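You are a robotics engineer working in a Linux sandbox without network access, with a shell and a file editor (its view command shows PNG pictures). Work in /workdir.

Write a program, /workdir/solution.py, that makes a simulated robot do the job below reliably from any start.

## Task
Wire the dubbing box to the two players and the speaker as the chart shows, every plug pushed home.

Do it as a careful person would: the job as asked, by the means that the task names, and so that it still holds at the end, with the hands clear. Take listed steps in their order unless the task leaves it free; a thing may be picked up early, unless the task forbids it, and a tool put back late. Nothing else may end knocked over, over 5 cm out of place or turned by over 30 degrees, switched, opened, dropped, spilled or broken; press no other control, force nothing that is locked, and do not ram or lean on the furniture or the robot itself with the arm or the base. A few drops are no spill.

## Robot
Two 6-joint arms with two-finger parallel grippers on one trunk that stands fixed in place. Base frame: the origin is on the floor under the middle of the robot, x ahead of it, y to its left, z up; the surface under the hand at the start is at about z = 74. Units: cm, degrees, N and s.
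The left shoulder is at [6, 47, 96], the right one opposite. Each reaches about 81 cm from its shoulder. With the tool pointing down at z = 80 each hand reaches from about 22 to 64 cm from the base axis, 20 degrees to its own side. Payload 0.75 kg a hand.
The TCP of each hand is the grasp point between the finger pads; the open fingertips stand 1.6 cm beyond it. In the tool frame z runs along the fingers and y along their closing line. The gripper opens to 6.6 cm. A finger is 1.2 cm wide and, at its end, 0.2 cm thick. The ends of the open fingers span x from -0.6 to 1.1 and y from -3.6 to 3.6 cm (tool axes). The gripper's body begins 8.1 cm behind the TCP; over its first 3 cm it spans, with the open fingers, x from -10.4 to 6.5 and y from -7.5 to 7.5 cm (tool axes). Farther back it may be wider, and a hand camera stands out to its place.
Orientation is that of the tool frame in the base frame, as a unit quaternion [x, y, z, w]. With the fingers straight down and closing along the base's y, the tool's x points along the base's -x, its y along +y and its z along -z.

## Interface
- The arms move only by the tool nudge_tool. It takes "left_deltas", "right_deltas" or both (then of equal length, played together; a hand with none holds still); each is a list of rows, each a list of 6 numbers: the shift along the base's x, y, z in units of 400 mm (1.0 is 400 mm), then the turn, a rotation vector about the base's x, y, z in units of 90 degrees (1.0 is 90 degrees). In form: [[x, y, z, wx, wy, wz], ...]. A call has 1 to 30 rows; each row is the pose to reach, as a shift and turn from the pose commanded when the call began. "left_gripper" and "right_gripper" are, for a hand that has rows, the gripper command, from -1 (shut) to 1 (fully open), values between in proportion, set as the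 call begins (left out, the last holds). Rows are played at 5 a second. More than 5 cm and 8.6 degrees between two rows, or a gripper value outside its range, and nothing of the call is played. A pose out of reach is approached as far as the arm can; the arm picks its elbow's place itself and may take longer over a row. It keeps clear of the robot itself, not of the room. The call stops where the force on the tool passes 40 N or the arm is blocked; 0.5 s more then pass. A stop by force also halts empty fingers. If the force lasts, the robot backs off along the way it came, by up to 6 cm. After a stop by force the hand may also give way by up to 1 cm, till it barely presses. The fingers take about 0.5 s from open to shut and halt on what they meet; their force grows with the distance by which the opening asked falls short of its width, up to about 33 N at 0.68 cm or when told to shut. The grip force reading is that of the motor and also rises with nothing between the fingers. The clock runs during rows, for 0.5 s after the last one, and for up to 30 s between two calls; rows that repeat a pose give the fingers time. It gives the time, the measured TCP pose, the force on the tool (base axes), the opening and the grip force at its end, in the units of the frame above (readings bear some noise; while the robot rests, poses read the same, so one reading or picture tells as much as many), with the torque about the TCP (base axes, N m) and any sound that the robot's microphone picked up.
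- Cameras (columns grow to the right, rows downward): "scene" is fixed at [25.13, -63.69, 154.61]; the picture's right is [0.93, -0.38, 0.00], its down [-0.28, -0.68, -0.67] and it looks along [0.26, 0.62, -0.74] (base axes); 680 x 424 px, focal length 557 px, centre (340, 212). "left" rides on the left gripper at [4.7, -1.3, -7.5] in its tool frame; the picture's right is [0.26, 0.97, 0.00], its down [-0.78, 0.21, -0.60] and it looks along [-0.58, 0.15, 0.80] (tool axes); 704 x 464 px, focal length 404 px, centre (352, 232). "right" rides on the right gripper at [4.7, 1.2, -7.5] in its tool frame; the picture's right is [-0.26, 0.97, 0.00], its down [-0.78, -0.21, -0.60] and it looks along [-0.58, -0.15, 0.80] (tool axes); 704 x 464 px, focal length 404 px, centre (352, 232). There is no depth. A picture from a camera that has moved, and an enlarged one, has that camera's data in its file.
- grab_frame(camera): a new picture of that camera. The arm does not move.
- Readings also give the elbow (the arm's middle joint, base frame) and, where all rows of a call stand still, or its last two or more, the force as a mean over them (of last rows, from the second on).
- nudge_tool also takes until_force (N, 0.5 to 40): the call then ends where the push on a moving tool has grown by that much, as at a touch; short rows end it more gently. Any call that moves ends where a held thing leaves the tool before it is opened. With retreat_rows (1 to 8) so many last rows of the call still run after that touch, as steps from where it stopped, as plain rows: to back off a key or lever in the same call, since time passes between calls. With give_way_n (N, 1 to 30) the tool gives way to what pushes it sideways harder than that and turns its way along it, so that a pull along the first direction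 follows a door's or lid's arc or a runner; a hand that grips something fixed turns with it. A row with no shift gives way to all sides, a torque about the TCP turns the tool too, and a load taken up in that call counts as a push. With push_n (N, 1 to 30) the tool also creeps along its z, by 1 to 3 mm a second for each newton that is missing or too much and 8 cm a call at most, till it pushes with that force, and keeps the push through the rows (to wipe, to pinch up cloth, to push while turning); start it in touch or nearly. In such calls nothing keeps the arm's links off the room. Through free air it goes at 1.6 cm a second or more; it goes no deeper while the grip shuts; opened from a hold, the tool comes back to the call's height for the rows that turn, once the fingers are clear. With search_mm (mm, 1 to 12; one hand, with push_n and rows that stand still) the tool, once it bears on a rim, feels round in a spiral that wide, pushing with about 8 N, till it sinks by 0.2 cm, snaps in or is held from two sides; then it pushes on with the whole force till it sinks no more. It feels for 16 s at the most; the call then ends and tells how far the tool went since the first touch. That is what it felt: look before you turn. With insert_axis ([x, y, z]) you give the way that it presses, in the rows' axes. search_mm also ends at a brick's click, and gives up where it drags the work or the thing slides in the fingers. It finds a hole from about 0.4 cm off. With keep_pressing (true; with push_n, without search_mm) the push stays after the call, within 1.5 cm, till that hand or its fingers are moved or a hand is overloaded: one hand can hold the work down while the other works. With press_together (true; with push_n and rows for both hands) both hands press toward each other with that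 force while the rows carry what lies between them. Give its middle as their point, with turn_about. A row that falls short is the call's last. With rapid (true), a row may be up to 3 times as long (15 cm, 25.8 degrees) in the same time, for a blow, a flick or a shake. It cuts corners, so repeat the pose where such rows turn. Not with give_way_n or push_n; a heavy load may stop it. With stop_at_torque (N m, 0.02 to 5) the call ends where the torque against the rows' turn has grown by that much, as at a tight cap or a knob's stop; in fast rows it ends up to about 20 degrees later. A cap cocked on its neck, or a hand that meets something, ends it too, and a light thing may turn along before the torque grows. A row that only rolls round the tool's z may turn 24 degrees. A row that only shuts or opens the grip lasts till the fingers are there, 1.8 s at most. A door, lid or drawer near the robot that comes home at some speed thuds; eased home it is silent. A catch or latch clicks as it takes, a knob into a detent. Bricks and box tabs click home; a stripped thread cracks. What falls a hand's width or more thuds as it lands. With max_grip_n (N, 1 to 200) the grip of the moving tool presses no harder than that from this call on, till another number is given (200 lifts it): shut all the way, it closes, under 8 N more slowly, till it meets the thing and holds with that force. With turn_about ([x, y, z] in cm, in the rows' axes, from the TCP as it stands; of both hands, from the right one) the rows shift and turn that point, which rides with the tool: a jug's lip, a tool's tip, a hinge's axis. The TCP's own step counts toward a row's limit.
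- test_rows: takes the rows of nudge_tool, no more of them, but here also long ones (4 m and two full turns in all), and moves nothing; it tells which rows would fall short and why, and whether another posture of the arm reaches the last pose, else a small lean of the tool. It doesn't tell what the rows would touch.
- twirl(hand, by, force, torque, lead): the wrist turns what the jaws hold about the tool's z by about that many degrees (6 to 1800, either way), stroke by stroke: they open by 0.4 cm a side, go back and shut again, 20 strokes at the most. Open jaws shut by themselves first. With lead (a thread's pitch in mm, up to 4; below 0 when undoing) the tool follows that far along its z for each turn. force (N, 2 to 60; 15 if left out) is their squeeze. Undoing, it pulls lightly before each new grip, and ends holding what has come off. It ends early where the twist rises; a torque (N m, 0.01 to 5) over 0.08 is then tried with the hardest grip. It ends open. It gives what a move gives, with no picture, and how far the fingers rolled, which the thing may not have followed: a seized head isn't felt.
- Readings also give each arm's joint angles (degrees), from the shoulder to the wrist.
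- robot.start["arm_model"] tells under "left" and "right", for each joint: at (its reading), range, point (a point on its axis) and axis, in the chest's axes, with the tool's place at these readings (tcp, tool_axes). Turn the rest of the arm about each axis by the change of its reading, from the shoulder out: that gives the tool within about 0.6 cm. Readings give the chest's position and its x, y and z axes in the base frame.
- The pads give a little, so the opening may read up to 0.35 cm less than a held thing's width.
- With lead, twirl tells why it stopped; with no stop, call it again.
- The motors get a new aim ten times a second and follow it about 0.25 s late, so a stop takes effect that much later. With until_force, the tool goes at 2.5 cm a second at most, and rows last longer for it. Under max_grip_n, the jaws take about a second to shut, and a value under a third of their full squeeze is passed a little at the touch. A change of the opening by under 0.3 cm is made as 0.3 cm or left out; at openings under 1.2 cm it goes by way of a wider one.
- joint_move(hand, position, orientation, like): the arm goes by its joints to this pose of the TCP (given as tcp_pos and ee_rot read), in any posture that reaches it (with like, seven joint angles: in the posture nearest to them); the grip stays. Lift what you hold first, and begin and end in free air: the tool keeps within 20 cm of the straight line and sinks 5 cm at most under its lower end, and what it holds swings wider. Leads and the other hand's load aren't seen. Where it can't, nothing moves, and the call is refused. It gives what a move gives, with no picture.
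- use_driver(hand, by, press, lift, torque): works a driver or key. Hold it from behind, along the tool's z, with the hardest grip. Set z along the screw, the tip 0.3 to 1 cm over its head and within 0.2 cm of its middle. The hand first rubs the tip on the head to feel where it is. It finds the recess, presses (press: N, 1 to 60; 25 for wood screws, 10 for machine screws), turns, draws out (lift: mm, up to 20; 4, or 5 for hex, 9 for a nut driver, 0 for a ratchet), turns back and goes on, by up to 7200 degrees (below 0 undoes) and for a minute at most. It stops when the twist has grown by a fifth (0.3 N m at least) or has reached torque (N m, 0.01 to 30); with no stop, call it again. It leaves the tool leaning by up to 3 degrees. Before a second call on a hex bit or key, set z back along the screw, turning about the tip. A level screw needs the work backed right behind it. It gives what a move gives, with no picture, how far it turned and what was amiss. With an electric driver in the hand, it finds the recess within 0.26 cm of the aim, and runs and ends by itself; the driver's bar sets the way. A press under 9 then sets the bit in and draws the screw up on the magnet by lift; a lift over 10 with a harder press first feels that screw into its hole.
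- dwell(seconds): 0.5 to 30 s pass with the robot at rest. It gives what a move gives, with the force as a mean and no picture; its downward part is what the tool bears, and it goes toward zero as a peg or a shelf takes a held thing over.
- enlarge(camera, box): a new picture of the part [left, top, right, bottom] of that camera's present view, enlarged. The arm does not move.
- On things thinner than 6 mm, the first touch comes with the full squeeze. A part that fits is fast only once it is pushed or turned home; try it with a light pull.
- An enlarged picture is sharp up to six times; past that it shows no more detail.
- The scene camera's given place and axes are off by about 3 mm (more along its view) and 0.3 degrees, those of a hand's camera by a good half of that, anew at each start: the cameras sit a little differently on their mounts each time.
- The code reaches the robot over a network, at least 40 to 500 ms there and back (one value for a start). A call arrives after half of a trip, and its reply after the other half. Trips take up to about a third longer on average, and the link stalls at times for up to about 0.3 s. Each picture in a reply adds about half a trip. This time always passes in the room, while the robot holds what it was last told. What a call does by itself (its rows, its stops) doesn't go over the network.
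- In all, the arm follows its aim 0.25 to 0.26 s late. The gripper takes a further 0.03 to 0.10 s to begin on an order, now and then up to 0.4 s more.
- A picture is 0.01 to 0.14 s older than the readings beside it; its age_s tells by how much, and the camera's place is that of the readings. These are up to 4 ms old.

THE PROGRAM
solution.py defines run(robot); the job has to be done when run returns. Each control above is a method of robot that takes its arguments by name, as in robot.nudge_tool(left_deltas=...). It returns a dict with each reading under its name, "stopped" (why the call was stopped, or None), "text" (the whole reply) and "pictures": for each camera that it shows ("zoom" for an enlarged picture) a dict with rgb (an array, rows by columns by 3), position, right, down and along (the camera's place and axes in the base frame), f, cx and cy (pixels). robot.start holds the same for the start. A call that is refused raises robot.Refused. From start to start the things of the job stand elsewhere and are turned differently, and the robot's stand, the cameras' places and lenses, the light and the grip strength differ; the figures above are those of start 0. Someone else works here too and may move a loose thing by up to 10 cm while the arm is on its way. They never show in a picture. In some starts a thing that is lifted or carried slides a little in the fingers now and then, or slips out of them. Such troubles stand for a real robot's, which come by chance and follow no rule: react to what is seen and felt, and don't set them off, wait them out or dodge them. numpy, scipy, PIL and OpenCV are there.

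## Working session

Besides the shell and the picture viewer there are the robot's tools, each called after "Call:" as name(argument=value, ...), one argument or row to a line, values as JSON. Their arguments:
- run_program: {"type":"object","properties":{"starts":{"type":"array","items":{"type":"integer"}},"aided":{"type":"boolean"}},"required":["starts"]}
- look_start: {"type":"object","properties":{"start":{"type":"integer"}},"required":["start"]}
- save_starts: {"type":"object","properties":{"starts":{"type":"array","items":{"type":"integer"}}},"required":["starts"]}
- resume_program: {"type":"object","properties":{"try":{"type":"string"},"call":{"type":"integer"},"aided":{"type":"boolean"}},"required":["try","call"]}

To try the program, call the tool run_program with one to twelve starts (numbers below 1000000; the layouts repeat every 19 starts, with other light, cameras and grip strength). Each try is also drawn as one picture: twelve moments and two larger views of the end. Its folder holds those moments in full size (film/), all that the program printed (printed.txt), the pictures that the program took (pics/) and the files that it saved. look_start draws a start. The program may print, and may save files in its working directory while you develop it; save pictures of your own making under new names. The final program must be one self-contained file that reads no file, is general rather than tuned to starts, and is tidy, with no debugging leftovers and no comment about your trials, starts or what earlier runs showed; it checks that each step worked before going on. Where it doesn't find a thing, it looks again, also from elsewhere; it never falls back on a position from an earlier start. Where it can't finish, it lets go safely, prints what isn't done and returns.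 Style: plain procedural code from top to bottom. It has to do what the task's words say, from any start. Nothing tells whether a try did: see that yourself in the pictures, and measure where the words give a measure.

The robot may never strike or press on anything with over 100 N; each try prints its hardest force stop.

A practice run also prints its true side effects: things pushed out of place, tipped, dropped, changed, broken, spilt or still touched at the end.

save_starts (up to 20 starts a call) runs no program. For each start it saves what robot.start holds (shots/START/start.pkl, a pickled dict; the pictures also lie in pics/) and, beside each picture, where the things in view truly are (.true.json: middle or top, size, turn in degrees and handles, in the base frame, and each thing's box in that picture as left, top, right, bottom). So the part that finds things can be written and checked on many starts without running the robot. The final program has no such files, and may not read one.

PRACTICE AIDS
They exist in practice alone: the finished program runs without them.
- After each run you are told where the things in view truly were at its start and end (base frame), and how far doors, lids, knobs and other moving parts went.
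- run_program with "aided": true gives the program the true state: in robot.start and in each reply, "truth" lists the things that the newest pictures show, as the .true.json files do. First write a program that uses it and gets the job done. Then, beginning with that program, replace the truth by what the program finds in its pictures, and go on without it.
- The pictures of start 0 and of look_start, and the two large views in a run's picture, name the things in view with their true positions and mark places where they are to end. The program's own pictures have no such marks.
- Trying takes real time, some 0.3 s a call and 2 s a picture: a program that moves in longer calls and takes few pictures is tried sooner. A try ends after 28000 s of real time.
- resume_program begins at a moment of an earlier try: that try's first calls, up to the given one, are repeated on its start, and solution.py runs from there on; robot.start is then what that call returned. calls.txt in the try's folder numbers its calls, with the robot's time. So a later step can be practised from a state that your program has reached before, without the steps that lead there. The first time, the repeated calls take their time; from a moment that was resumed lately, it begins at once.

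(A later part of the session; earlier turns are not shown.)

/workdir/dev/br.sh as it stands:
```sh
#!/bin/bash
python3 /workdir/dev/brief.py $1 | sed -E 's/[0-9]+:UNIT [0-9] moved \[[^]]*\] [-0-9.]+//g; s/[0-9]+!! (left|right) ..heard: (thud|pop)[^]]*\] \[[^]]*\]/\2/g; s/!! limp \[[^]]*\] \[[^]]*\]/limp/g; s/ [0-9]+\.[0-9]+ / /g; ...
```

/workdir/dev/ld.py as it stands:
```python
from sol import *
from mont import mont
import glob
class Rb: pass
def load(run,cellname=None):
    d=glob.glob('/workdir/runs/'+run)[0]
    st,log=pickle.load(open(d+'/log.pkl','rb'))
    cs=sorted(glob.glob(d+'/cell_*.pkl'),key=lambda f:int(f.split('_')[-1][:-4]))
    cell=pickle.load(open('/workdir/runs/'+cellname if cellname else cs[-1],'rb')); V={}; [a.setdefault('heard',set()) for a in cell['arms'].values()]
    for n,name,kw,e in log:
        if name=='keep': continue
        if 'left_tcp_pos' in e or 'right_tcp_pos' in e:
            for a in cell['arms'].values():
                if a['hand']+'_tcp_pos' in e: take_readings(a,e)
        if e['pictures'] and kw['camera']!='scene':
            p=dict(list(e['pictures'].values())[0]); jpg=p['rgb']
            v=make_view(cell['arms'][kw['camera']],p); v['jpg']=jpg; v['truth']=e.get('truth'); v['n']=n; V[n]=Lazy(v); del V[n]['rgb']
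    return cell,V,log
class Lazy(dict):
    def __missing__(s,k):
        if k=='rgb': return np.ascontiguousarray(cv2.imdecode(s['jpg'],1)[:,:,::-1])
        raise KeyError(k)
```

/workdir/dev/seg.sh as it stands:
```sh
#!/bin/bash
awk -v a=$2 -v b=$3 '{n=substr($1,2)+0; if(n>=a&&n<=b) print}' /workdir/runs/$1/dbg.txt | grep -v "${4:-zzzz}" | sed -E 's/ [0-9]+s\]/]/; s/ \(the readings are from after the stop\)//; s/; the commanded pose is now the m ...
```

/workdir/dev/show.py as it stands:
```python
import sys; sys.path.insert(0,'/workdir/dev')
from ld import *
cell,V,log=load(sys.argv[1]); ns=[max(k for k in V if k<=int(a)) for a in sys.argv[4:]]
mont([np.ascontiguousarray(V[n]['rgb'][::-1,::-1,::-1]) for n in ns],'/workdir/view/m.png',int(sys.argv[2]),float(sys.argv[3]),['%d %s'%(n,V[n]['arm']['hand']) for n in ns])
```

```bash
cd /workdir; cat src/p5_a_planning.py src/p5_b_searching.py; cat src/dbg.py
```

```text
# ---------------------------------------------------------------- planning grasps

PLUGGING_LEANS = np.radians([25, 31, 37, 20])       # between the fingers and the normal to a plug that can be pushed in
OTHER_LEANS = np.radians([12, 0, -12, -25])
PICK_OPENING = 2.3
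CORD_LENGTH = {"red": 27, "yellow": 28, "white": 44, "blue": 46, "orange": 65, "green": 74}


def lean_of(held):
    return np.arctan2(held["axis"][2], -held["axis"][0])


def ideal_hold(lean, backwards=False, along=-0.3):
    """A plug's pose in the tool frame when it is taken with this lean, so far along its body."""
    axis = np.array([-np.cos(lean), 0, np.sin(lean)]) * (-1 if backwards else 1)
    return {"middle": GRIP_POINT - along * axis, "axis": axis}


def holding_pose(held, middle, axis, roll):
    """The tool pose that gives a held plug this middle and axis, with the hand rolled about the plug."""
    in_tool = unit([0, 1, 0] - held["axis"][1] * held["axis"]) * -np.sign(held["axis"][0])
    in_room = turn_matrix(roll * axis) @ unit(np.cross(UP, axis))
    axes = np.stack([axis, in_room, np.cross(axis, in_room)], 1) @ [held["axis"], in_tool, np.cross(held["axis"], in_tool)]
    return middle - axes @ held["middle"], axes


def above_table(cell, p, axes, gap):
    """The tool pose, raised if need be till the open fingertips are that far above the table."""
    lowest = (p + hand_points(PICK_OPENING)[:8] @ axes.T)[:, 2].min()
    return p + max(cell["table"] + gap - lowest, 0) * UP, axes


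def best_roll(cell, arm, held, middle, axis, rolls, price):
    """The cost and the roll of the best way to hold a plug at a pose; price is the cost of a radian's roll, squared."""
    points, best = hand_points(PICK_OPENING), (np.inf, 0.0)
    for roll in sorted(np.radians(rolls), key=abs):
        if price * roll**2 < best[0]:
            p, axes = holding_pose(held, middle, axis, roll)
            cost = price * roll**2 + 0.5 * awkwardness(cell, arm, p - 2 * axis + 2 * UP, axes)
            if cost < best[0]:
                best = min(best, (cost + awkwardness(cell, arm, p, axes, points), roll))
    return best


def picking(cell, arm, held, plug, steepest=14):
    return best_roll(cell, arm, held, plug["middle"], plug["axis"], range(-steepest, steepest + 1, 7), 40)


def plugging(cell, arm, held, k, short=0.0):
    """Cost and roll for a plug that is so far short of home. One that is held near its front only goes part of the way."""
    into, short = socket_axes(cell, k)[:, 0], short + max((GRIP_POINT - held["middle"]) @ held["axis"] + 0.35, 0)
    return best_roll(cell, arm, held, seated_middle(cell, k) - short * into, into, range(-45, 46, 5), 3)


def tries(cell, spot):
    """How often something has been tried at a spot."""
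    return sum(np.linalg.norm((spot - other)[:2]) < 2 for other in cell["tried"])


def plan_move(cell, plugs, sockets, takers=HANDS):
    """Choose the plug to take next, the arm and grasp for it, and its socket.

    Where the arm that can reach a socket can't take the plug as it lies, the plug is first laid down elsewhere."""
    arms = cell["arms"].values()
    goals = [{"cost": plugging(cell, arm, ideal_hold(lean), k)[0] + 3 * abs(lean - PLUGGING_LEANS[0]),
              "plugger": arm, "lean": lean, "socket": k} for arm, lean, k in product(arms, PLUGGING_LEANS, sockets)]
    goals = [goal for goal in goals if goal["cost"] < min(g["cost"] for g in goals if g["socket"] == goal["socket"]) + 3]
    plans = []
    for plug in plugs if goals else []:
        def far(goal):
            return 0.02 * np.linalg.norm(plug["middle"] - cell["sockets"][goal["socket"]])

        options = []
        for goal in goals:
            cost, roll = picking(cell, goal["plugger"], ideal_hold(goal["lean"]), plug)
            cost += 0.5 * goal["plugger"]["parked"] if goal["plugger"]["hand"] in takers else np.inf
            options.append(dict(goal, cost=goal["cost"] + far(goal) + cost, arm=goal["plugger"], direct=True,
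                                grasp=(goal["lean"], False, roll)))
        if min(option["cost"] for option in options) == np.inf:
            goal = min(goals, key=lambda goal: goal["cost"] + 4 * far(goal))
            for hand, lean, backwards in product(takers, np.r_[PLUGGING_LEANS, OTHER_LEANS], (False, True)):
                arm = cell["arms"][hand]
                cost, roll = picking(cell, arm, ideal_hold(lean, backwards), plug, 28)
                options.append(dict(goal, cost=cost + abs(lean - 0.4) + 2 * backwards + 3 + 9 * (arm is goal["plugger"]),
                                    arm=arm, direct=False, grasp=(lean, backwards, roll)))
        plan = dict(min(options, key=lambda option: option["cost"]), plug=plug)
        plan["cost"] += 10 * (1 - plug["sureness"]) + 8 * tries(cell, plug["middle"])
        plans.append(plan)
    return min(plans, key=lambda plan: plan["cost"], default=None)


def slack(cell, colour, spot):
    """How much of a lead's cord is left over when it runs straight from its plugged end to a spot."""
    ends = [seated_middle(cell, k) + SLEEVE_END * socket_axes(cell, k)[:, 0]
            for k in cell["wiring"][colour] if k in cell["plugged"]]
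    return min([CORD_LENGTH[colour] - np.linalg.norm(spot - end) for end in ends], default=np.inf)


def plan_laying(cell, arm, plan):
    """The tool pose that lays the held plug down at a free place, for the plugging arm to take it from there."""
    colour, origin = plan["plug"]["colour"], plan["plug"]["middle"]
    others = [spot for spots in cell["last seen"].values() for spot in spots]
    options = []
    for x, y, heading in product(middle_line(cell) + np.arange(-9, 10, 3), range(-30, 31, 4), np.radians(range(-90, 91, 30))):
        spot = np.array([x, y, cell["table"] + BODY_RADIUS])
        trailing = unit(spot - origin + 6 * plan["plug"]["axis"])
        cost = 0.02 * np.linalg.norm(spot - origin) + 0.05 * np.linalg.norm(spot - cell["sockets"][plan["socket"]])
        cost += 0.25 * max(18 - clearance(cell, spot), 0) + 0.8 * (1 - trailing @ level(heading))
        cost += 0.7 * max(8 - slack(cell, colour, spot + SLEEVE_END * level(heading)), 0)
        options.append((cost + sum(0.6 * max(8 - np.linalg.norm(spot - other), 0) for other in others), spot, heading))
    best = (np.inf, None)
    for cost, spot, heading in sorted(options, key=lambda option: option[0]):
        if cost > best[0] - 0.3:
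            break
        laying, roll = best_roll(cell, arm, arm["held"], spot, level(heading), range(-36, 37, 12), 3)
        cost += laying
        for swing, weight in ((0, 0.6), (0.6, 0.25), (-0.6, 0.25)):
            if cost < best[0]:
                taking = picking(cell, plan["plugger"], ideal_hold(plan["lean"]), {"middle": spot, "axis": level(heading + swing)})
                cost += weight * (min(taking[0], 6) if swing else taking[0])
        if cost < best[0]:
            best = (cost, holding_pose(arm["held"], spot, level(heading), roll))
            chosen = (*spot[:2], np.degrees(heading), np.degrees(roll))  #DBG
    if best[1] is not None: D("  lay at", np.array(chosen), "cost", best[0])  #DBG
    return best[1]


# ---------------------------------------------------------------- searching the table

def look_down(cell, spot, heading=0.0):
    """A picture of the table round a spot, by whichever arm has the better view of it."""
    spot = np.array([max(spot[0] - 2, PLATFORM_FRONT + 1.5), spot[1], cell["table"]])
    spot[0] -= np.clip(3 - clearance(cell, spot), 0, 10)
    lean = np.radians(np.interp(spot[0] - PLATFORM_FRONT, [2, 12], [-36, -12]))
    options = [(vantage(cell, arm, spot, 28, heading, lean, FULL_OPENING), arm) for arm in cell["arms"].values()
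               if arm["side"] * spot[1] > -16]
    (cost, p, axes), arm = min(options, key=lambda option: option[0][0] + 1.5 * option[1]["parked"])
    return look(arm) if cost < np.inf and travel(cell, arm, p, axes, FULL_OPENING) else None


def near_edge(cell, step):
    """Points along the near edge of the table, as far as it is not under the robot's platform."""
    near, left = table_corner(cell)
    return np.array([(max(near, PLATFORM_FRONT) + 2, y, cell["table"]) for y in np.arange(left - 2, -62, -step)])


def sweep(cell, hints, heading=0.0):
    """Pictures that together show the whole table in front of the units, beginning with the hinted spots."""
    grid = np.vstack([near_edge(cell, 4) + [x, 0, 0] for x in range(0, 40, 3)])
    hints = np.array([np.r_[hint[:2], cell["table"]] for hint in hints])
    unseen = np.vstack([hints, grid[clearance(cell, grid) > 3]])
    margin = np.array([[1.5, 2.5, 0], [1.5, -2.5, 0], [-1.5, 2.5, 0], [-1.5, -2.5, 0], [0, 0, 0]])
    while len(unseen):
        far = np.linalg.norm(unseen[:, None] - hints, axis=2).min(1)
        spot = unseen[far.argmin()]
        if far.min() > 0:
            spot = unseen[np.linalg.norm(unseen - spot, axis=1) < 14].mean(0)
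        view = look_down(cell, spot, heading)
        apart = np.linalg.norm(unseen - spot, axis=1)
        seen = apart < apart.min() + 4
        if view:
            seen |= in_sight(cell, view, unseen[:, None] + margin).all(1) & (unit(unseen - view["at"])[:, 2] < -0.65)
            yield view
        unseen = unseen[~seen]


def loose_plugs(cell, view, colour):
    """The plugs of a colour in a picture, without those that stand in sockets."""
    seated = np.array([seated_middle(cell, k) - view["at"] for k in cell["wiring"][colour] if k in cell["plugged"]])
    return [plug for plug in find_lying(cell, view, colour)
            if all(np.linalg.norm(np.cross(ray, unit(plug["middle"] - view["at"]))) > 1.6 for ray in seated)]


def find_plugs(cell, colour, count, mirages, heading=0.0):
    """Look for a lead's loose plugs: where they were last seen and, if none is there, all over the table."""
    hints = cell["last seen"][colour][::-1] or [np.array([middle_line(cell), 0, cell["table"]])]
    plugs = []
    number = 0  #DBG
    for number, view in enumerate(sweep(cell, hints, heading), 1):
        for plug in loose_plugs(cell, view, colour):
            if sum(np.linalg.norm(plug["middle"] - other["middle"]) < 2 for other in mirages) < 1 + (plug["sureness"] > 0.9):
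                same = [other for other in plugs if np.linalg.norm((plug["middle"] - other["middle"])[:2]) < 1.2]
                if not same:
                    plugs.append(plug)
                elif plug["sureness"] > same[0]["sureness"]:
                    same[0].update(plug)
        sure = sum(plug["sureness"] > 0.8 for plug in plugs)
        if sure >= count or (sure and number >= len(hints)) or (plugs and colour != "white" and number > len(hints)):
            break
    plugs = sorted(plugs, key=lambda plug: -plug["sureness"])
    D(" found", colour, number, [(f["middle"].round(1), int(np.degrees(bearing(f["axis"]))), round(float(f["sureness"]), 2)) for f in plugs[:3]], TRUE(colour))  #DBG
    return plugs[:count]


def look_closely(cell, arm, plug, backwards):
    """The plug as seen from just above it, or None if it is not there."""
    heading = bearing(plug["axis"]) + np.pi * backwards
    cost, p, axes = vantage(cell, arm, plug["middle"], 15, heading, 0, 5.0)
    if cost == np.inf or not travel(cell, arm, p, axes, 5.0):
        return None
    found = loose_plugs(cell, look(arm), plug["colour"])
    D("  close", cost, [(f["middle"], int(np.degrees(bearing(f["axis"]))), round(float(f["sureness"]), 2)) for f in found[:3]], TRUE(plug["colour"]))  #DBG
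    found = [(np.linalg.norm(other["middle"] - plug["middle"]), other) for other in found
             if other["sureness"] > (0.7 if plug["colour"] == "white" else 0.6)]
    gap, nearest = min(found, key=lambda pair: pair[0] - 10 * pair[1]["sureness"], default=(np.inf, None))
    return nearest if gap < 5 else None


def along_cord(cell, plug):
    """Follow a cord by eye from its plug. Yields each picture, with the cord's points as far as they are known by then."""
    colour, cord = plug["colour"], plug["middle"] + np.outer([SLEEVE_END + 1, SLEEVE_END], plug["axis"])
    for _ in range(6):
        heading = bearing(cord[-1] - cord[-2])
        view = look_down(cell, cord[-1] + 5 * level(heading))
        more = trace_cord(cell, view, colour, cord[-1], heading) if view else []
        if len(more) < 4 or len(cord) > CORD_LENGTH[colour]:
            return
        cord = np.vstack([cord[:-1], more])[:CORD_LENGTH[colour] + 1]
        yield view, cord[1:]


def hidden_plug(colour, before, last):
    """A stand-in for a plug, at the place where its cord is last seen."""
    axis = unit(last - before)
    D("  cord end", last, axis)  #DBG
    return {"colour": colour, "middle": last - SLEEVE_END * axis, "axis": axis, "hidden": True}


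def hidden_ends(cell, colour, mirages):
    """Places from which to haul a lead in: where it leaves the open table, where a plug seemed to be, where it lies far out."""
    edge = near_edge(cell, 0.2) + CORD_RADIUS * UP
    for spot in near_edge(cell, 7)[1::2]:
        view = look_down(cell, spot + [6, 0, 0])
        shares = sample(colour_share(cell, view, colour), project(view, edge)) * in_sight(cell, view, edge) if view else []
        for crossing in edge[find_peaks(shares, height=0.6, distance=15)[0]]:
            cord = max((trace_cord(cell, view, colour, crossing, heading) for heading in (0, 0.9, -0.9)), key=len)
            if len(cord) > 2:
                yield hidden_plug(colour, cord[2], cord[0])
    for plug in mirages:
        yield dict(plug, hidden=True)
    for k in set(cell["wiring"][colour]) & set(cell["plugged"]):
        seated = {"colour": colour, "middle": seated_middle(cell, k), "axis": socket_axes(cell, k)[:, 0]}
        for _, cord in list(along_cord(cell, seated))[-1:]:
            far = np.argmax([np.linalg.norm(point - cord[0]) - 5 * tries(cell, point) for point in cord[1:]])
            yield hidden_plug(colour, cord[far], cord[far + 1])

import pickle, time, traceback
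np.set_printoptions(precision=2, suppress=True, linewidth=220)
_S = {"n": 0, "log": [], "f": None, "truth": None, "clock": 0}
def D(*a):
    a = [round(float(x), 2) if isinstance(x, (float, np.floating)) else x for x in a]
    import re
    t = " ".join(str(x) for x in a).replace("array(", "").replace("]),", "]")
    t = t[:5] + re.sub(r"\s+", " ", t[5:]).replace("[ ", "[").replace(" ]", "]").replace(" ,", ",")
    print("[%d %.0fs]" % (_S["n"], _S["clock"]), t, file=_S["f"], flush=True)
class _Proxy:
    def __init__(s, robot): s._r = robot; s.start = robot.start; s.Refused = robot.Refused
    def __getattr__(s, name):
        def call(**kw):
            r = getattr(s._r, name)(**kw)
            _S["n"] += 1; _S["truth"] = r.get("truth"); _S["clock"] = r.get("clock", _S["clock"])
            e = {k: v for k, v in r.items() if k != "pictures"}
            e["pictures"] = {c: dict(p, rgb=cv2.imencode(".jpg", np.ascontiguousarray(p["rgb"][:, :, ::-1]), [1, 96, cv2.IMWRITE_JPEG_SAMPLING_FACTOR, cv2.IMWRITE_JPEG_SAMPLING_FACTOR_444])[1]) for c, p in r["pictures"].items()}
            _S["log"].append((_S["n"], name, kw, e))
            return r
        return call
def KEEP(name, value): _S["log"].append((_S["n"], "keep", name, pickle.loads(pickle.dumps(value))))
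def logged(fn):
    def wrapped(robot):
        _S["f"] = open("dbg.txt", "w"); _S["truth"] = robot.start.get("truth")
        try: fn(_Proxy(robot))
        except Exception:
            D(traceback.format_exc()); raise
        finally: pickle.dump((robot.start, _S["log"]), open("log.pkl", "wb"))
    return wrapped
def SAVE(cell, name=None):
    robots = [a.pop("robot") for a in cell["arms"].values()]
    for v in cell["views"]: v.pop("rgb", None)
    pickle.dump(cell, open("cell_%s.pkl" % (name or _S["n"]), "wb"))
    for a, r in zip(cell["arms"].values(), robots): a["robot"] = r
def LOAD(robot, path):
    cell = pickle.load(open("/workdir/runs/" + path, "rb")); r = robot.dwell(seconds=0.5)
    for a in cell["arms"].values(): a["robot"] = robot; a["heard"] = set(); take_readings(a, r); a.setdefault("aim", a["read"])
    return cell
def TRUE(colour): return [t["centre"] for t in (_S["truth"] or []) if t["name"] == colour + " plug"] or ""
def START(): 
    import os; return int(os.getcwd().split("start")[-1].split("_")[0])

def _guard(fn):
    def g(cell, *a):
        try: return fn(cell, *a)
        except Exception:
            print(traceback.format_exc(), file=_S["f"], flush=True)
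            for arm in cell["arms"].values():
                if arm["held"]: let_go(arm)
    return g
wire_lead = _guard(wire_lead)
press_home = _guard(press_home)
```

```bash
cd /workdir; ls runs | tail -60 | tr '\n' ' '; echo; grep -l Traceback runs/02[4-9]*/dbg.txt; cat build.py; dev/br.sh 029 | cut -c1-900
```

```text
024_start196 024_start198 024_start199 024_start200 024_start201 024_start203 024_start208 025_start190 025_start191 025_start192 025_start194 025_start196 025_start198 025_start200 025_start208 025_start4 025_start6 026_start191 026_start192 026_start194 026_start196 026_start198 026_start200 026_start27 026_start4 026_start6 027_start211 027_start212 027_start216 027_start217 027_start219 027_start220 027_start221 027_start223 027_start224 027_start225 027_start226 027_start227 028_start1902 028_start1921 028_start1940 028_start1959 028_start1978 028_start1997 028_start2016 028_start2035 028_start2054 028_start2073 028_start2092 028_start2111 029_start2130 029_start2149 029_start2168 029_start2187 029_start2206 029_start2225 029_start2244 029_start2263 029_start2282 029_start2301 
import sys,glob,re
# python3 build.py [main-file|final]
parts=sorted(glob.glob('/workdir/src/p*.py')); txt=''.join(open(p).read() for p in parts)
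arg=sys.argv[1] if len(sys.argv)>1 else None
dbg=open('/workdir/src/dbg.py').read()
open('/workdir/dev/sol.py','w').write(txt+dbg)
if arg=='final':
    open('/workdir/solution.py','w').write(''.join(l for l in txt.splitlines(True) if '#DBG' not in l).rstrip()+'\n')
elif arg=='dev': open('/workdir/solution.py','w').write(txt+dbg+'\nrun=logged(run)\n')
elif arg: open('/workdir/solution.py','w').write(txt+dbg+open(arg).read()+'\nrun=logged(run)\n')
029_start2130 | 50 blu L>R lay | 72 blu R in7* | 109 blu R in10 s* | 168 ora L>R lay | 190 ora R in6 s* | 243 ora R in11* | 281 gre L  in0  s* look16@373 towT F387 look16@425 towT look16@482 towT F497 look15@532 towT F546 look12@575 575 922s END {7, 10, 6, 11, 0}
029_start2149 | 50 blu L>R lay thud | 72 blu R in7* | 107 blu R in10 s* | 163 ora L>R lay | 185 ora R in6 s* look4@247 | 249 ora R bad0.28 | 261 ora R | 278 ora R towT F286 | 298 ora R in11 s* look8@371 | 374 gre R in5* look6@420 | 422 gre R>L lay | 442 gre L  in0 unseen476 476 854s END {7, 10, 6, 11, 5, 0: False}
029_start2168 | 50 blu L>R lay thud | 71 blu R in7* | 107 blu R bad2.29 | 118 blu R bad2.26 | 128 blu R towT | 144 blu R in10* | 185 ora L>R lay | 211 ora R in6* | 251 ora R in11* | 291 gre R in5* | 326 gre R>L lay | 345 gre L  in0  F406 F406  s-  s* 428 802s END {7, 10, 6, 11, 5, 0}
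029_start2187 | 44 blu L>R lay | 64 blu R in7* | 101 blu R | 118 blu R towT | 135 blu R in10(1)* | 187 ora L>R lay | 214 ora R in6 F261 F261 s* look8@286 | 291 ora L>R lay | 318 ora L>R | 328 ora R in11* look5@374 | 377 gre R left387 lay LOST | 395 gre R in5* | 435 gre R>L lay | 454 gre L  in0(1)   s* 525 878s END {7, 10, 6, 11, 5, 0}
029_start2206 | 44 blu L>R lay | 66 blu R in7 s* | 131 blu R in10 s* | 186 ora L>R lay | 212 ora R in6* | 251 ora R in11* look9@308 | 310 gre R F339 F339 in5* | 350 gre R>L lay | 370 gre L  in0   s* 426 655s END {7, 10, 6, 11, 5, 0}
029_start2225 | 44 blu L>R lay | 63 blu R in7 s* | 119 blu R in10* | 158 ora L>R lay | 185 ora R in6* | 223 ora R in11* | 264 gre L  in0* | 304 gre L>R lay | 324 gre R in5* 357 725s END {7, 10, 6, 11, 0, 5}
029_start2244 | 44 blu L>R lay thud | 64 blu R in7* | 102 blu R in10* | 139 ora L>R lay | 162 ora R in6* | 205 ora R | 222 ora R towT | 240 ora R in11 s* look8@315 | 317 gre R in5 s* look18@420 towT F439 look13@472 towT look14@524 towT F555 559 952s END {7, 10, 6, 11, 5}
029_start2263 | 50 blu L>R lay thud | 70 blu R in7 s- s* | 136 blu R in10* | 173 ora L>R lay thud | 199 ora R in6* | 243 ora R in11* | 283 gre R in5* | 319 gre R>L noheld326 lay pop | 338 gre L lay | 356 gre L lay | 374 gre L cant lay | 396 gre L in0* 430 724s END {7, 10, 6, 11, 5, 0}
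029_start2282 | 44 blu L>R lay thud | 63 blu R in7* | 98 blu R | 115 blu R towT | 134 blu R in10* | 170 ora L>R lay | 192 ora R in6* look4@240 | 242 ora R | 259 ora R towT F268 | 276 ora R in11* look12@338 | 340 gre R in5* | 375 gre L inf | 383 gre R>L lay | 403 gre L in0* 433 747s END {7, 10, 6, 11, 5, 0}
029_start2301 | 44 blu L>R lay | 66 blu R in7* | 101 blu R in10 s* | 157 ora L>R lay | 183 ora R in6* | 230 ora R in11* look5@271 | 274 gre R left282 lay LOST | 292 gre R in5* | 330 gre R>L | 348 gre R>L towT F356 | 365 gre R>L | 383 gre R>L | 401 gre R>L | 409 gre R>L lay | 429 gre L lay | 452 gre L lay | 475 gre L lay 494 901s END {7, 10, 6, 11, 5}
```

```bash
cd /workdir; W=190 dev/seg.sh 029_start2149 440 480 "hover\|enter"; echo; W=190 dev/seg.sh 029_start2301 425 500 "hover\|enter"
```

```text
[442]   close 0.0 [([37.37, 2.56, 74.41] -16, 1.0)] [[36.9, 2.1, 74.8], [54.9, -21.6, 78.2]]
[442]  PLAN green left direct speaker INPUT [31. 0. 0.] 1.44
[442]   clutter [0. 0. 0. 0.]
[444]   pick refit [-0.11 -0.02 0.22] h 0.51 pitch -0.22 1.0 1.0
[446]   down [0.2 0.14 0.03] -0.09 [-6.3 9.1 3.7]
[449]   held [-0.38 -0.05 1.23] lean 30.41 skew -0.01 match 0.76 open 1.18
[449]   stray [0. 0. 0. 0.02 0. 0.]
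[449]   carry [37. 3. 127.] [33. 11. 120.] [46. 14. 80.]
[454]   held [-0.43 -0.03 1.34] lean 29.5 skew -0.01 match 0.72 open 1.18
[455]   collar speaker INPUT [-0.35 0.07 0.03] 0.87 roll 0.0 cost 0.8 [-47. 53. 76. 41. 41. -88.]
[464]     push 5.0 [0.05 0.01 0.] [-11.86 9.38 3.7] 1.18 [0. 0.] [0. 0. -0.]
[465]     push 8.0 [0.35 0.01 -0.01] [-11.8 7.03 2.9] 1.18 [-0.09 -0.] [0. -0. -1.]
[466]     push 8.0 [0.39 0. -0.02] [-14.28 8.92 4.9] 1.18 [-0.17 0.08] [1. -0. -1.]
[467]     push 11.0 [0.49 0.01 -0.06] [-15.23 5.54 4.] 1.18 [-0.18 0.23] [1. -0. -1.]
[468]     push 14.0 [0.71 -0.07 -0.06] [-15.82 5.14 1.6] 1.18 [-0.3 0.7] [1. -0. -2.]
[469]     push 17.0 [1.42 0.19 -0.08] [-18.15 6.81 0.2] 1.18 [0.21 1.15] [2. -1. -2.]
[470]     push 17.0 [3.32 1.54 -0.02] [-14.46 8.55 -2.8] 1.18 [-1.28 1.76] [2. -2. -1.]
[471]   UNIT 0 moved [2.19 0.42 0.] 0.0
[471]   HOME left green 0 0 False [3.93 1.46 0.05]
[476]   inspect speaker INPUT False empty [] gap 0.5 match 0.33 rim 0.17 [-0.17 1.36 0.03] [0.94 0.34 -0.01]
[476] END {7: True, 10: True, 6: True, 11: True, 5: True, 0: False}

[426]  found green 1 [([36.5, 6.3, 74.1] 40, 1.0)] [[36.1, 5.7, 74.9], [54.9, -21.6, 78.2]]
[429]   close 0.0 [([36.43, 6.26, 74.36] 39, 1.0)] [[36.1, 5.7, 74.9], [54.9, -21.6, 78.2]]
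[429]  PLAN green left direct speaker INPUT [31. 0. 0.] 1.42
[429]   clutter [0. 0. 0. 0.]
[431]   pick refit [-0.06 -0.09 0.24] h 0.66 pitch -0.24 1.0 1.0
[433]   down [0.03 0.22 0.04] -0.05 [1.2 -1.2 3.6]
[436]   held [-0.11 0.05 1.23] lean 29.66 skew -0.0 match 0.84 open 1.16
[436]   stray [0. 0. 0. 0. 0. 0.]
[436]   carry [37. 6. 113.] [33. 11. 102.] [46. 14. 80.]
[441]   held [-0.12 0.07 1.38] lean -36.91 skew 0.02 match 0.96 open 1.14
[441]   lay at [34. 18. 60. 0.] cost 1.28
[441]   carry [48. 14. 113.] [32. 7. 102.] [34. 19. 79.]
[450]  found green 1 [([33.4, 18.1, 74.3] 59, 1.0)] [[33.3, 17.6, 74.7], [54.9, -21.6, 78.2]]
[452]   close 0.0 [([33.41, 17.99, 74.49] 59, 1.0)] [[33.3, 17.6, 74.7], [54.9, -21.6, 78.2]]
[452]  PLAN green left direct speaker INPUT [31. 0. 0.] 1.43
[452]   clutter [0. 0. 0. 0.]
[454]   pick refit [-0.02 0.01 -0.] h 0.55 pitch -0.0 1.0 1.0
[456]   down [-0.19 0.03 -0.2] 0.27 [-0.8 0.2 7.8]
[459]   held [0.11 0.04 1.56] lean 30.04 skew -0.01 match 0.96 open 1.14
[459]   stray [0. 0. 0. 0.05 0. 0.]
[459]   carry [37. 17. 113.] [33. 11. 102.] [46. 14. 81.]
[464]   held [0.23 0.03 1.26] lean -12.3 skew 0.01 match 1.0 open 1.16
[464]   lay at [34. 18. 60. 0.] cost 1.0
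[464]   carry [48. 14. 113.] [32. 7. 102.] [34. 18. 79.]
[473]  found green 1 [([33.9, 18.4, 74.3] 53, 1.0)] [[33.7, 17.9, 74.8], [54.9, -21.6, 78.2]]
[475]   close 0.0 [([33.89, 18.4, 74.41] 51, 1.0)] [[33.7, 17.9, 74.8], [54.9, -21.6, 78.2]]
[475]  PLAN green left direct speaker INPUT [31. 0. 0.] 1.42
[475]   clutter [0. 0. 0. 0.]
[477]   pick refit [-0.03 -0.03 0.1] h 0.57 pitch -0.13 1.0 1.0
[479]   down [-0.14 -0.03 -0.07] 0.12 [-0.2 0.8 6.6]
[482]   held [0.02 0.05 1.35] lean 30.99 skew -0.0 match 0.88 open 1.16
[482]   stray [0. 0. 0. 0.12 0. 0.]
[482]   carry [37. 17. 113.] [33. 11. 102.] [46. 14. 81.]
[487]   held [0.16 0.02 1.03] lean -17.13 skew 0.02 match 0.97 open 1.16
[487]   lay at [34. 18. 60. 0.] cost 1.01
[487]   carry [48. 15. 113.] [32. 7. 102.] [34. 18. 79.]
[494] END {7: True, 10: True, 6: True, 11: True, 5: True}
```

```bash
cd /workdir; python3 dev/show.py 029_start2149 2 0.8 454 455 476 && ls runs/029_start2149; python3 - <<'E'
import pickle
s,log=pickle.load(open('runs/029_start2149/log.pkl','rb'))
for t in s['truth']:
    if 'speaker' in t['name']: print(0,t)
for n,name,kw,e in log:
    if n in (454,455,476) and name!='keep':
        for t in e.get('truth') or []:
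            if 'speaker' in t['name'] or 'green' in t['name']: print(n,{k:v for k,v in t.items() if k!='box'})
E
```

```text
calls.txt
cell_103.pkl
cell_158.pkl
cell_178.pkl
cell_237.pkl
cell_257.pkl
cell_274.pkl
cell_290.pkl
cell_351.pkl
cell_408.pkl
cell_437.pkl
cell_45.pkl
cell_476.pkl
cell_64.pkl
dbg.txt
film
film.png
log.pkl
pics
printed.txt
solution.py
454 {'name': 'green lead', 'centre': [42.6, -14.6, 77.2], 'corners': [[41.2, 9.3, 74.8], [40.9, -31.6, 84.9], [49.6, -26.5, 74.5], [46.8, 13.0, 78.0]], 'top_z': 85.4}
454 {'name': 'green plug', 'centre': [49.0, 13.5, 77.9], 'size': [1.3, 1.3, 5.0], 'yaw': 93.0, 'tilt': 89, 'foot_top_z': [77.1, 78.7]}
454 {'name': 'green plug', 'centre': [54.9, -21.6, 78.2], 'size': [1.3, 1.3, 5.0], 'yaw': 90.0, 'tilt': 90, 'foot_top_z': [77.3, 79.1]}
455 {'name': 'green lead', 'centre': [42.6, -14.6, 77.2], 'corners': [[41.2, 9.3, 74.8], [40.9, -31.6, 84.9], [49.6, -26.5, 74.5], [46.8, 13.0, 78.0]], 'top_z': 85.4}
455 {'name': 'green plug', 'centre': [49.0, 13.4, 77.9], 'size': [1.3, 1.3, 5.0], 'yaw': 93.0, 'tilt': 89, 'foot_top_z': [77.1, 78.7]}
455 {'name': 'green plug', 'centre': [54.9, -21.6, 78.2], 'size': [1.3, 1.3, 5.0], 'yaw': 90.0, 'tilt': 90, 'foot_top_z': [77.3, 79.1]}
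476 {'name': 'green lead', 'centre': [43.7, -14.0, 75.0], 'corners': [[35.9, -33.2, 75.4], [38.0, -33.7, 75.1], [51.0, 16.5, 78.3], [50.1, 16.2, 78.1]], 'top_z': 78.3}
476 {'name': 'green plug', 'centre': [53.2, 16.8, 78.2], 'size': [1.3, 1.3, 5.0], 'yaw': 94.0, 'tilt': 89, 'foot_top_z': [77.5, 79.0]}
476 {'name': 'green plug', 'centre': [54.9, -21.6, 78.2], 'size': [1.3, 1.3, 5.0], 'yaw': 90.0, 'tilt': 90, 'foot_top_z': [77.3, 79.1]}
```

View /workdir/view/m.png

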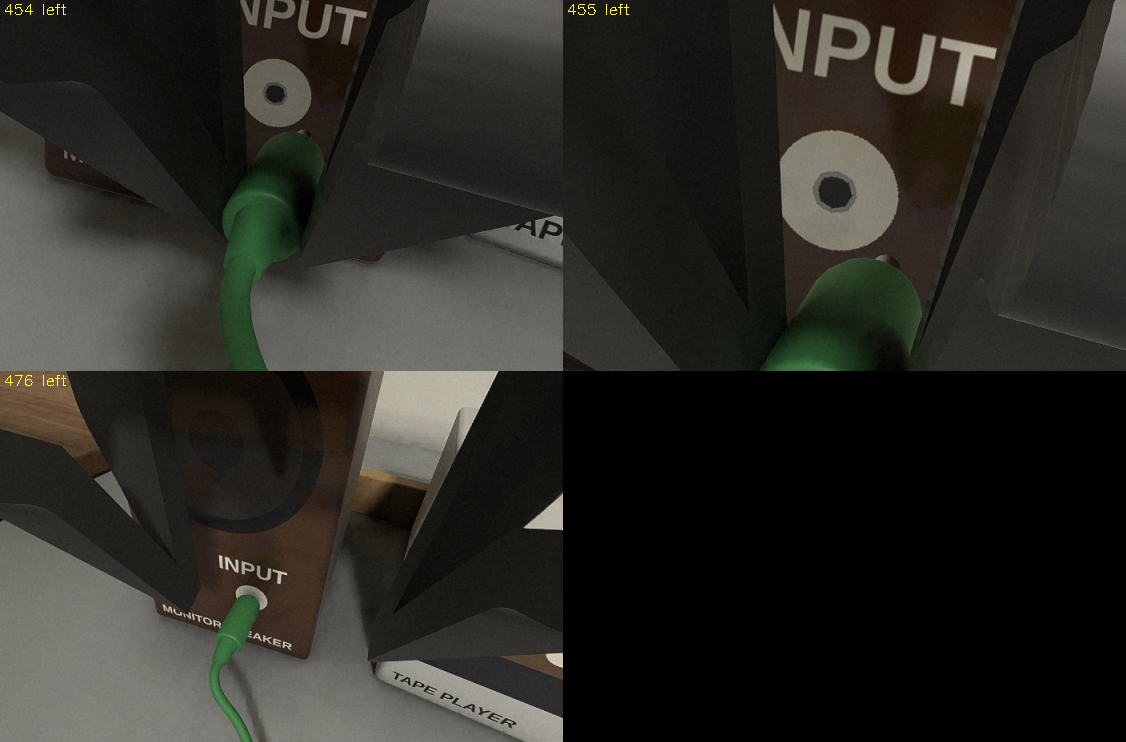

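```bash
cd /workdir; cat src/p2_sockets.py
```

```text
# ---------------------------------------------------------------- sockets and calibration

# The sockets from left to right: name, unit, place on its panel (cm to the left), light or dark collar.
SOCKETS = [("speaker INPUT", 0, 0.0, 1), ("tape LEFT", 1, 2.25, -1), ("tape RIGHT", 1, -2.25, -1)]
SOCKETS += [("port %d" % (k + 1), 2, 10.0 - 4 * k, 1) for k in range(6)]
SOCKETS += [("video VIDEO", 3, 4.5, 1), ("video LEFT", 3, 0.0, 1), ("video RIGHT", 3, -4.5, 1)]
SOCKET_NAME = [s[0] for s in SOCKETS]
SOCKET_UNIT, SOCKET_PLACE, SOCKET_SHADE = (np.array([s[k] for s in SOCKETS]) for k in (1, 2, 3))
UNIT_PLACE = np.array([38.0, 20.3, 0.0, -24.5])     # roughly, when the units stand side by side
UNIT_LEFT = np.array([6.5, 13.3, 13.5, 9.6])        # the panels' ends, from the middle of their sockets
UNIT_RIGHT = np.array([-3.5, -5.8, -13.5, -20.4])
UNIT_HEIGHT = np.array([17.0, 11.0, 9.0, 10.5])
TABLE_CORNER = np.array([-35.0, 59.0])              # the near left one, from the middle of the ports
COLLAR_RADIUS = 0.85
SOCKET_HEIGHT = 4.0
ERROR_SPREAD = np.r_[np.radians([1.2, 0.8, 0.8, 3.5, 2.0, 2.0]), [0.15] * 3, np.radians([0.2] * 3)]
SPOKES = np.stack([np.cos(np.arange(36) * np.pi / 18), np.sin(np.arange(36) * np.pi / 18)], 1)


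def fit_ellipse(points):
    """Middle, half axes (as columns) and relative roughness of the ellipse through the points."""
    middle, size, angle = cv2.fitEllipse(points.astype(np.float32))
    shape = about(2, np.radians(angle))[:2, :2] * np.maximum(np.nan_to_num(size), 0.1) / 2
    radii = np.linalg.norm((points - middle) @ np.linalg.inv(shape).T, axis=1)
    return np.array(middle), shape, radii.std()


def refine_collar(grey, middle, shape, shade):
    """The exact outline of a roughly known collar, or None if it is no collar."""
    steps = np.linspace(0.7, 1.3, 37)
    profile = shade * sample(grey, middle + steps[:, None, None] * (SPOKES @ shape.T))
    inner, outer = np.median(profile[:3]), np.median(profile[-3:])
    contrast = inner - outer
    if contrast < max(10, (0.2 if shade > 0 else 0.38) * max(abs(inner), abs(outer))):
        return None
    drop = np.maximum(profile[:-1] - profile[1:], 0) ** 2 + 1e-9
    edge = (steps[1:] + steps[:-1]) / 2 @ drop / drop.sum(0)
    middle, shape, rough = fit_ellipse(middle + edge[:, None] * (SPOKES @ shape.T))
    hole, collar = sample(grey, middle + np.array([0.05, 0.65])[:, None, None] * (SPOKES @ shape.T))
    if not rough < 0.025 or collar.std() > 0.15 * contrast:
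        return None
    if shade > 0 and collar.mean() - hole.mean() < 0.25 * contrast:
        return None
    return {"pixel": middle, "shape": shape, "shade": shade}


def find_collars(view):
    """The round collars of the empty sockets in a picture, with their places in the camera's frame."""
    grey = cv2.GaussianBlur(view["rgb"].astype(np.float32).mean(2), (0, 0), 0.7)
    found = []
    for threshold in np.geomspace(20, 235, 26):
        for shade in (1, -1):
            mask = (shade * grey > shade * threshold).astype(np.uint8)
            outlines, tree = cv2.findContours(mask, cv2.RETR_CCOMP, cv2.CHAIN_APPROX_NONE)
            for outline, links in zip(outlines, tree[0] if outlines else []):
                if links[3] >= 0 or not 20 <= len(outline) <= 700:
                    continue
                middle, shape, rough = fit_ellipse(outline[:, 0])
                small, large = np.sort(np.linalg.norm(shape, axis=0))
                if small < max(3, 0.3 * large) or not rough * small < 0.35 + 0.024 * small:
                    continue
                if any(np.linalg.norm(middle - c["pixel"]) < 3 and c["shade"] == shade
                       and 0.7 < large / np.linalg.norm(c["shape"], axis=0).max() < 1.4 for c in found):
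                    continue
                collar = refine_collar(grey, middle, shape * (1 + 0.5 / large), shade)
                if collar:
                    found.append(collar)
    for collar in found:
        ray = np.r_[(collar["pixel"] - view["centre"]) / view["f"], 1]
        across = (np.eye(3) - np.outer(unit(ray), unit(ray)))[:, :2] @ collar["shape"] / view["f"]
        collar["local"] = ray * COLLAR_RADIUS / np.linalg.norm(across, 2)
    return found


def name_collars(views, table):
    """Decide which socket each collar in the views is, and return the sockets' rough places.

    A beam search over the views; each guess carries a linear estimate of both arms' joint errors, of the
    row of units (place, slant, stretch, height) and of each unit's own shift and turn."""
    along = UNIT_PLACE[SOCKET_UNIT] + SOCKET_PLACE
    design = np.zeros((len(SOCKETS), 3, 29))
    design[:, :, 12:15] = np.eye(3)
    design[:, 0, 15] = design[:, 1, 16] = along
    for k, owner in enumerate(SOCKET_UNIT):
        design[k, :2, 17 + 2 * owner:19 + 2 * owner] = np.eye(2)
        design[k, 0, 25 + owner] = SOCKET_PLACE[k]
    mean = np.r_[np.zeros(12), 55, 0, table + SOCKET_HEIGHT, 0, 1, np.zeros(12)]
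    spread = np.r_[ERROR_SPREAD[:6], ERROR_SPREAD[:6], 15, 25, 1.5, 0.25, 0.015, [3.5] * 2, [2.0, 1.0] * 3, [0.2] * 4]
    beam = [(0.0, mean, np.diag(spread**2), [])]
    unexplained = 14.0
    for view in views:
        arm, seen = view["arm"], []
        for collar in view["collars"]:
            collar["socket"] = None
            ray = view["axes"] @ collar["local"]
            point = view["at"] + ray
            if abs(point[2] - table - SOCKET_HEIGHT) < 6 and np.linalg.norm(ray) < 52 and 30 < point[0] < 78:
                moved = np.zeros((3, 29))
                first = 6 * HANDS.index(arm["hand"])
                local = (point - view["tool"][0]) @ view["tool"][1]
                moved[:, first:first + 6] = jacobian(arm, view["read"] + arm["error"][:6], local)[:3]
                point = point - moved[:, first:first + 6] @ arm["error"][:6]
                seen.append((collar, point, design - moved, 0.3**2 * np.eye(3) + 0.04**2 * np.outer(ray, ray)))
        for collar, point, model, noise in sorted(seen, key=lambda s: s[0]["local"][2]):
            grown = []
            for cost, mean, cov, names in beam:
                grown.append((cost + unexplained, mean, cov, names))
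                miss = point - model @ mean
                doubt = model @ cov @ model.transpose(0, 2, 1) + noise
                odds = np.einsum("ki,kij,kj->k", miss, np.linalg.inv(doubt), miss)
                width = np.log(np.linalg.det(doubt) / np.linalg.det(noise))
                for k in np.flatnonzero((odds < unexplained) & (SOCKET_SHADE == collar["shade"])):
                    gain = cov @ model[k].T @ np.linalg.inv(doubt[k])
                    grown.append((cost + odds[k] + 0.5 * width[k], mean + gain @ miss[k],
                                  cov - gain @ doubt[k] @ gain.T, names + [(collar, k)]))
            beam = sorted(grown, key=lambda guess: guess[0])[:80]
    for collar, k in beam[0][3]:
        collar["socket"] = k
    return design @ beam[0][1]


def socket_places(units, height):
    """The sockets' places for units given as rows of x, y and the heading into the panel."""
    x, y, heading = units[SOCKET_UNIT].T
    return np.stack([x - SOCKET_PLACE * np.sin(heading), y + SOCKET_PLACE * np.cos(heading),
                     np.full(len(SOCKETS), height)], 1)


def collar_misfit(eyes, eye_axes, rays, places, headings):
    """Cast the collars' outlines onto their panels: the offset, radius and ovalness of each, over its range."""
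    normal = np.stack([np.cos(headings), np.sin(headings), 0 * headings], 1)
    rays = np.einsum("nij,nkj->nki", eye_axes, rays)
    depth = np.einsum("ni,ni->n", places - eyes, normal)[:, None] / np.einsum("nki,ni->nk", rays, normal)
    hits = (eyes - places)[:, None] + rays * depth[..., None]
    flat = np.einsum("nki,ni->nk", hits, np.cross(UP, normal)) + 1j * hits[..., 2]
    middle = flat.mean(1, keepdims=True)
    for _ in range(2):
        radius = np.abs(flat - middle)
        spoke = (flat - middle) / radius
        excess = radius - radius.mean(1, keepdims=True)
        middle = middle + 2 * (excess * spoke).mean(1, keepdims=True)
    oval = 2 * (excess * spoke**2).mean(1)
    parts = [middle[:, 0].real, middle[:, 0].imag, radius.mean(1) - COLLAR_RADIUS, oval.real, oval.imag]
    return np.stack(parts, 1) / np.linalg.norm(places - eyes, axis=1)[:, None]


def outline_rays(view, collar):
    pixels = collar["pixel"] + SPOKES[::3] @ collar["shape"].T
    return np.c_[(pixels - view["centre"]) / view["f"], np.ones(len(pixels))]


def calibrate(cell):
    """Fit the arms' errors and the units' places to all collars seen so far."""
    arms, views = list(cell["arms"].values()), cell["views"]
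    rough = name_collars(views, cell["table"])
    seen = [(view, c) for arm in arms for view in views if view["arm"] is arm
            for c in view["collars"] if c["socket"] is not None]
    if len(seen) < 8:
        return False
    which = np.array([c["socket"] for _, c in seen])
    rays = np.array([outline_rays(view, c) for view, c in seen])
    reads = [np.array([view["read"] for view, _ in seen if view["arm"] is arm]).reshape(-1, 6) for arm in arms]
    heading = np.arctan2(rough[-1, 0] - rough[0, 0], rough[0, 1] - rough[-1, 1])
    units = np.array([np.r_[rough[SOCKET_UNIT == k, :2].mean(0), heading] for k in range(4)])

    def unpack(x):
        return x[:24].reshape(2, 12) * ERROR_SPREAD, units + x[24:36].reshape(4, 3) * [2, 2, 0.15], rough[0, 2] + x[36]

    def misfit(x):
        errors, placed, height = unpack(x)
        eyes, eye_axes = (np.concatenate(part) for part in zip(*map(eye_pose, arms, reads, errors)))
        off = collar_misfit(eyes, eye_axes, rays, socket_places(placed, height)[which], placed[SOCKET_UNIT[which], 2])
        return np.r_[(off / [6e-4, 6e-4, 1e-3, 4e-4, 4e-4]).ravel(), x]

    first = np.r_[np.ravel([arm["error"] / ERROR_SPREAD for arm in arms]), np.zeros(13)]
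    fit = least_squares(misfit, first, loss="soft_l1", f_scale=5, max_nfev=25)
    fit = least_squares(misfit, fit.x, loss="cauchy", f_scale=4, max_nfev=25)
    errors, cell["units"], height = unpack(fit.x)
    cell["table"] = height - SOCKET_HEIGHT
    cell["sockets"] = socket_places(cell["units"], height)
    for arm, error in zip(arms, errors):
        arm["error"] = error
    for view in views:
        place_view(view)
    good = np.abs(fit.fun[:5 * len(seen)].reshape(-1, 5)).max(1) < 5
    cell["sightings"] = np.bincount(which[good], minlength=len(SOCKETS))
    cell["fit"] = (fit.fun[:5 * len(seen)].reshape(-1, 5), good, np.array([np.linalg.norm(c["local"]) for _, c in seen]), which)  #DBG
    return good.mean() > 0.85


def socket_axes(cell, k):
    """A socket's axes: into the panel, to the left, up."""
    return about(2, cell["units"][SOCKET_UNIT[k], 2])


def shift_unit(cell, owner, shift, turn=0.0):
    cell["units"][owner] += [shift[0], shift[1], turn]
    cell["sockets"] = socket_places(cell["units"], cell["table"] + SOCKET_HEIGHT)
    if np.linalg.norm(shift[:2]) > 0: D("  UNIT", owner, "moved", np.array(shift), np.degrees(turn))  #DBG


def locate_unit(cell, view, owner):
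    """Find a unit's empty sockets in a picture, and correct its place by them if it has moved."""
    own, rays = np.flatnonzero(SOCKET_UNIT == owner), {}
    for collar in find_collars(view):
        off = (view["at"] + view["axes"] @ collar["local"] - cell["sockets"][own]) @ socket_axes(cell, own[0])
        off = np.linalg.norm(off / [6.0, 2.0 if len(own) > 1 else 6.0, 1.2], axis=1)
        if off.min() < 1 and collar["shade"] == SOCKET_SHADE[own[0]]:
            rays[own[off.argmin()]] = outline_rays(view, collar)
    which, spread = list(rays), np.array([1.0, 0.5, 0.05])

    def misfit(x):
        units = cell["units"] + x[:3] * spread
        places = socket_places(units, cell["table"] + SOCKET_HEIGHT + 0.25 * x[3])[which]
        off = collar_misfit(view["at"] + 0 * places, np.array([view["axes"]] * len(which)), np.array(list(rays.values())),
                            places, units[SOCKET_UNIT[which], 2])
        return np.r_[(off / [1e-3, 1e-3, 1.5e-3, 8e-4, 8e-4]).ravel(), x]

    if which:
        change = least_squares(misfit, np.zeros(4), loss="soft_l1", f_scale=4).x[:3] * spread
        if np.linalg.norm(change * [1, 1, 6]) > 0.5:
            shift_unit(cell, owner, change[:2], change[2])
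    return which


def clearance(cell, points):
    """How far in front of the nearest panel the points are; negative behind the panels."""
    offset = np.asarray(points)[..., None, :2] - cell["units"][:, :2]
    cos, sin = np.cos(cell["units"][:, 2]), np.sin(cell["units"][:, 2])
    before = -offset[..., 0] * cos - offset[..., 1] * sin
    along = offset[..., 1] * cos - offset[..., 0] * sin
    beside = np.maximum(np.maximum(along - UNIT_LEFT, UNIT_RIGHT - along), 0)
    return np.where(beside > 0, np.hypot(np.maximum(before, 0), beside), before).min(-1)


def table_corner(cell):
    """The x of the table's near edge and the y of its left one."""
    return cell["units"][2, :2] + TABLE_CORNER


def measure_collar(view, place, heading, shade, reach=0.8):
    """The exact place of a collar near the given one, and how much of its rim was seen."""
    grey = cv2.GaussianBlur(view["rgb"].astype(np.float32).mean(2), (0, 0), 0.5 + view["f"] / 1200)
    plane, grain = about(2, heading)[:, 1:].T, 0.025
    ticks = np.arange(-round((reach + 1.0) / grain), round((reach + 1.0) / grain) + 1) * grain
    flat = np.stack(np.meshgrid(ticks, ticks), -1)
    patch = cv2.GaussianBlur(shade * np.log(sample(grey, project(view, place + flat @ plane)) + 12), (0, 0), 1.6)
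    slope = np.stack(np.gradient(patch)[::-1], -1)
    slope /= np.linalg.norm(slope, axis=-1, keepdims=True) + 0.015
    middle = slice(len(ticks) // 2 - 40, len(ticks) // 2 + 41)
    radius = np.linalg.norm(flat[middle, middle], axis=-1, keepdims=True) + 1e-9
    ring = np.exp(-((radius - COLLAR_RADIUS) / 0.03) ** 2)
    votes = cv2.matchTemplate(np.float32(slope), np.float32(-flat[middle, middle] / radius * ring / ring.sum()), cv2.TM_CCORR)
    circle = np.r_[ticks[40 + np.array(cv2.minMaxLoc(votes)[3])], COLLAR_RADIUS]
    angles = np.arange(90) * np.pi / 45
    spokes = np.stack([np.cos(angles), np.sin(angles)], 1)
    design = np.c_[spokes, np.ones(len(spokes))]
    steps = np.linspace(-0.12, 0.12, 33)
    for width in (0.06, 0.03, 0.02, 0.015):
        points = place + (circle[:2] + (circle[2] + steps)[:, None, None] * spokes) @ plane
        profile = sample(grey, project(view, points))
        drop = np.maximum(shade * (profile[:-2] - profile[2:]), 0) ** 2 + 1e-9
        off = steps[1:-1] @ drop / drop.sum(0)
        contrast = shade * np.log((profile[:8].mean(0) + 8) / (profile[-8:].mean(0) + 8))
        weight = (contrast > 0.2) / (1 + (off / width) ** 2) ** 2
        circle += np.linalg.solve((design.T * weight) @ design + 0.1 * np.eye(3), (design.T * weight) @ off)
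    seen = np.mean((contrast > 0.2) & (np.abs(off) < 0.02))
    return view["at"] + (place + circle[:2] @ plane - view["at"]) * COLLAR_RADIUS / circle[2], seen
```

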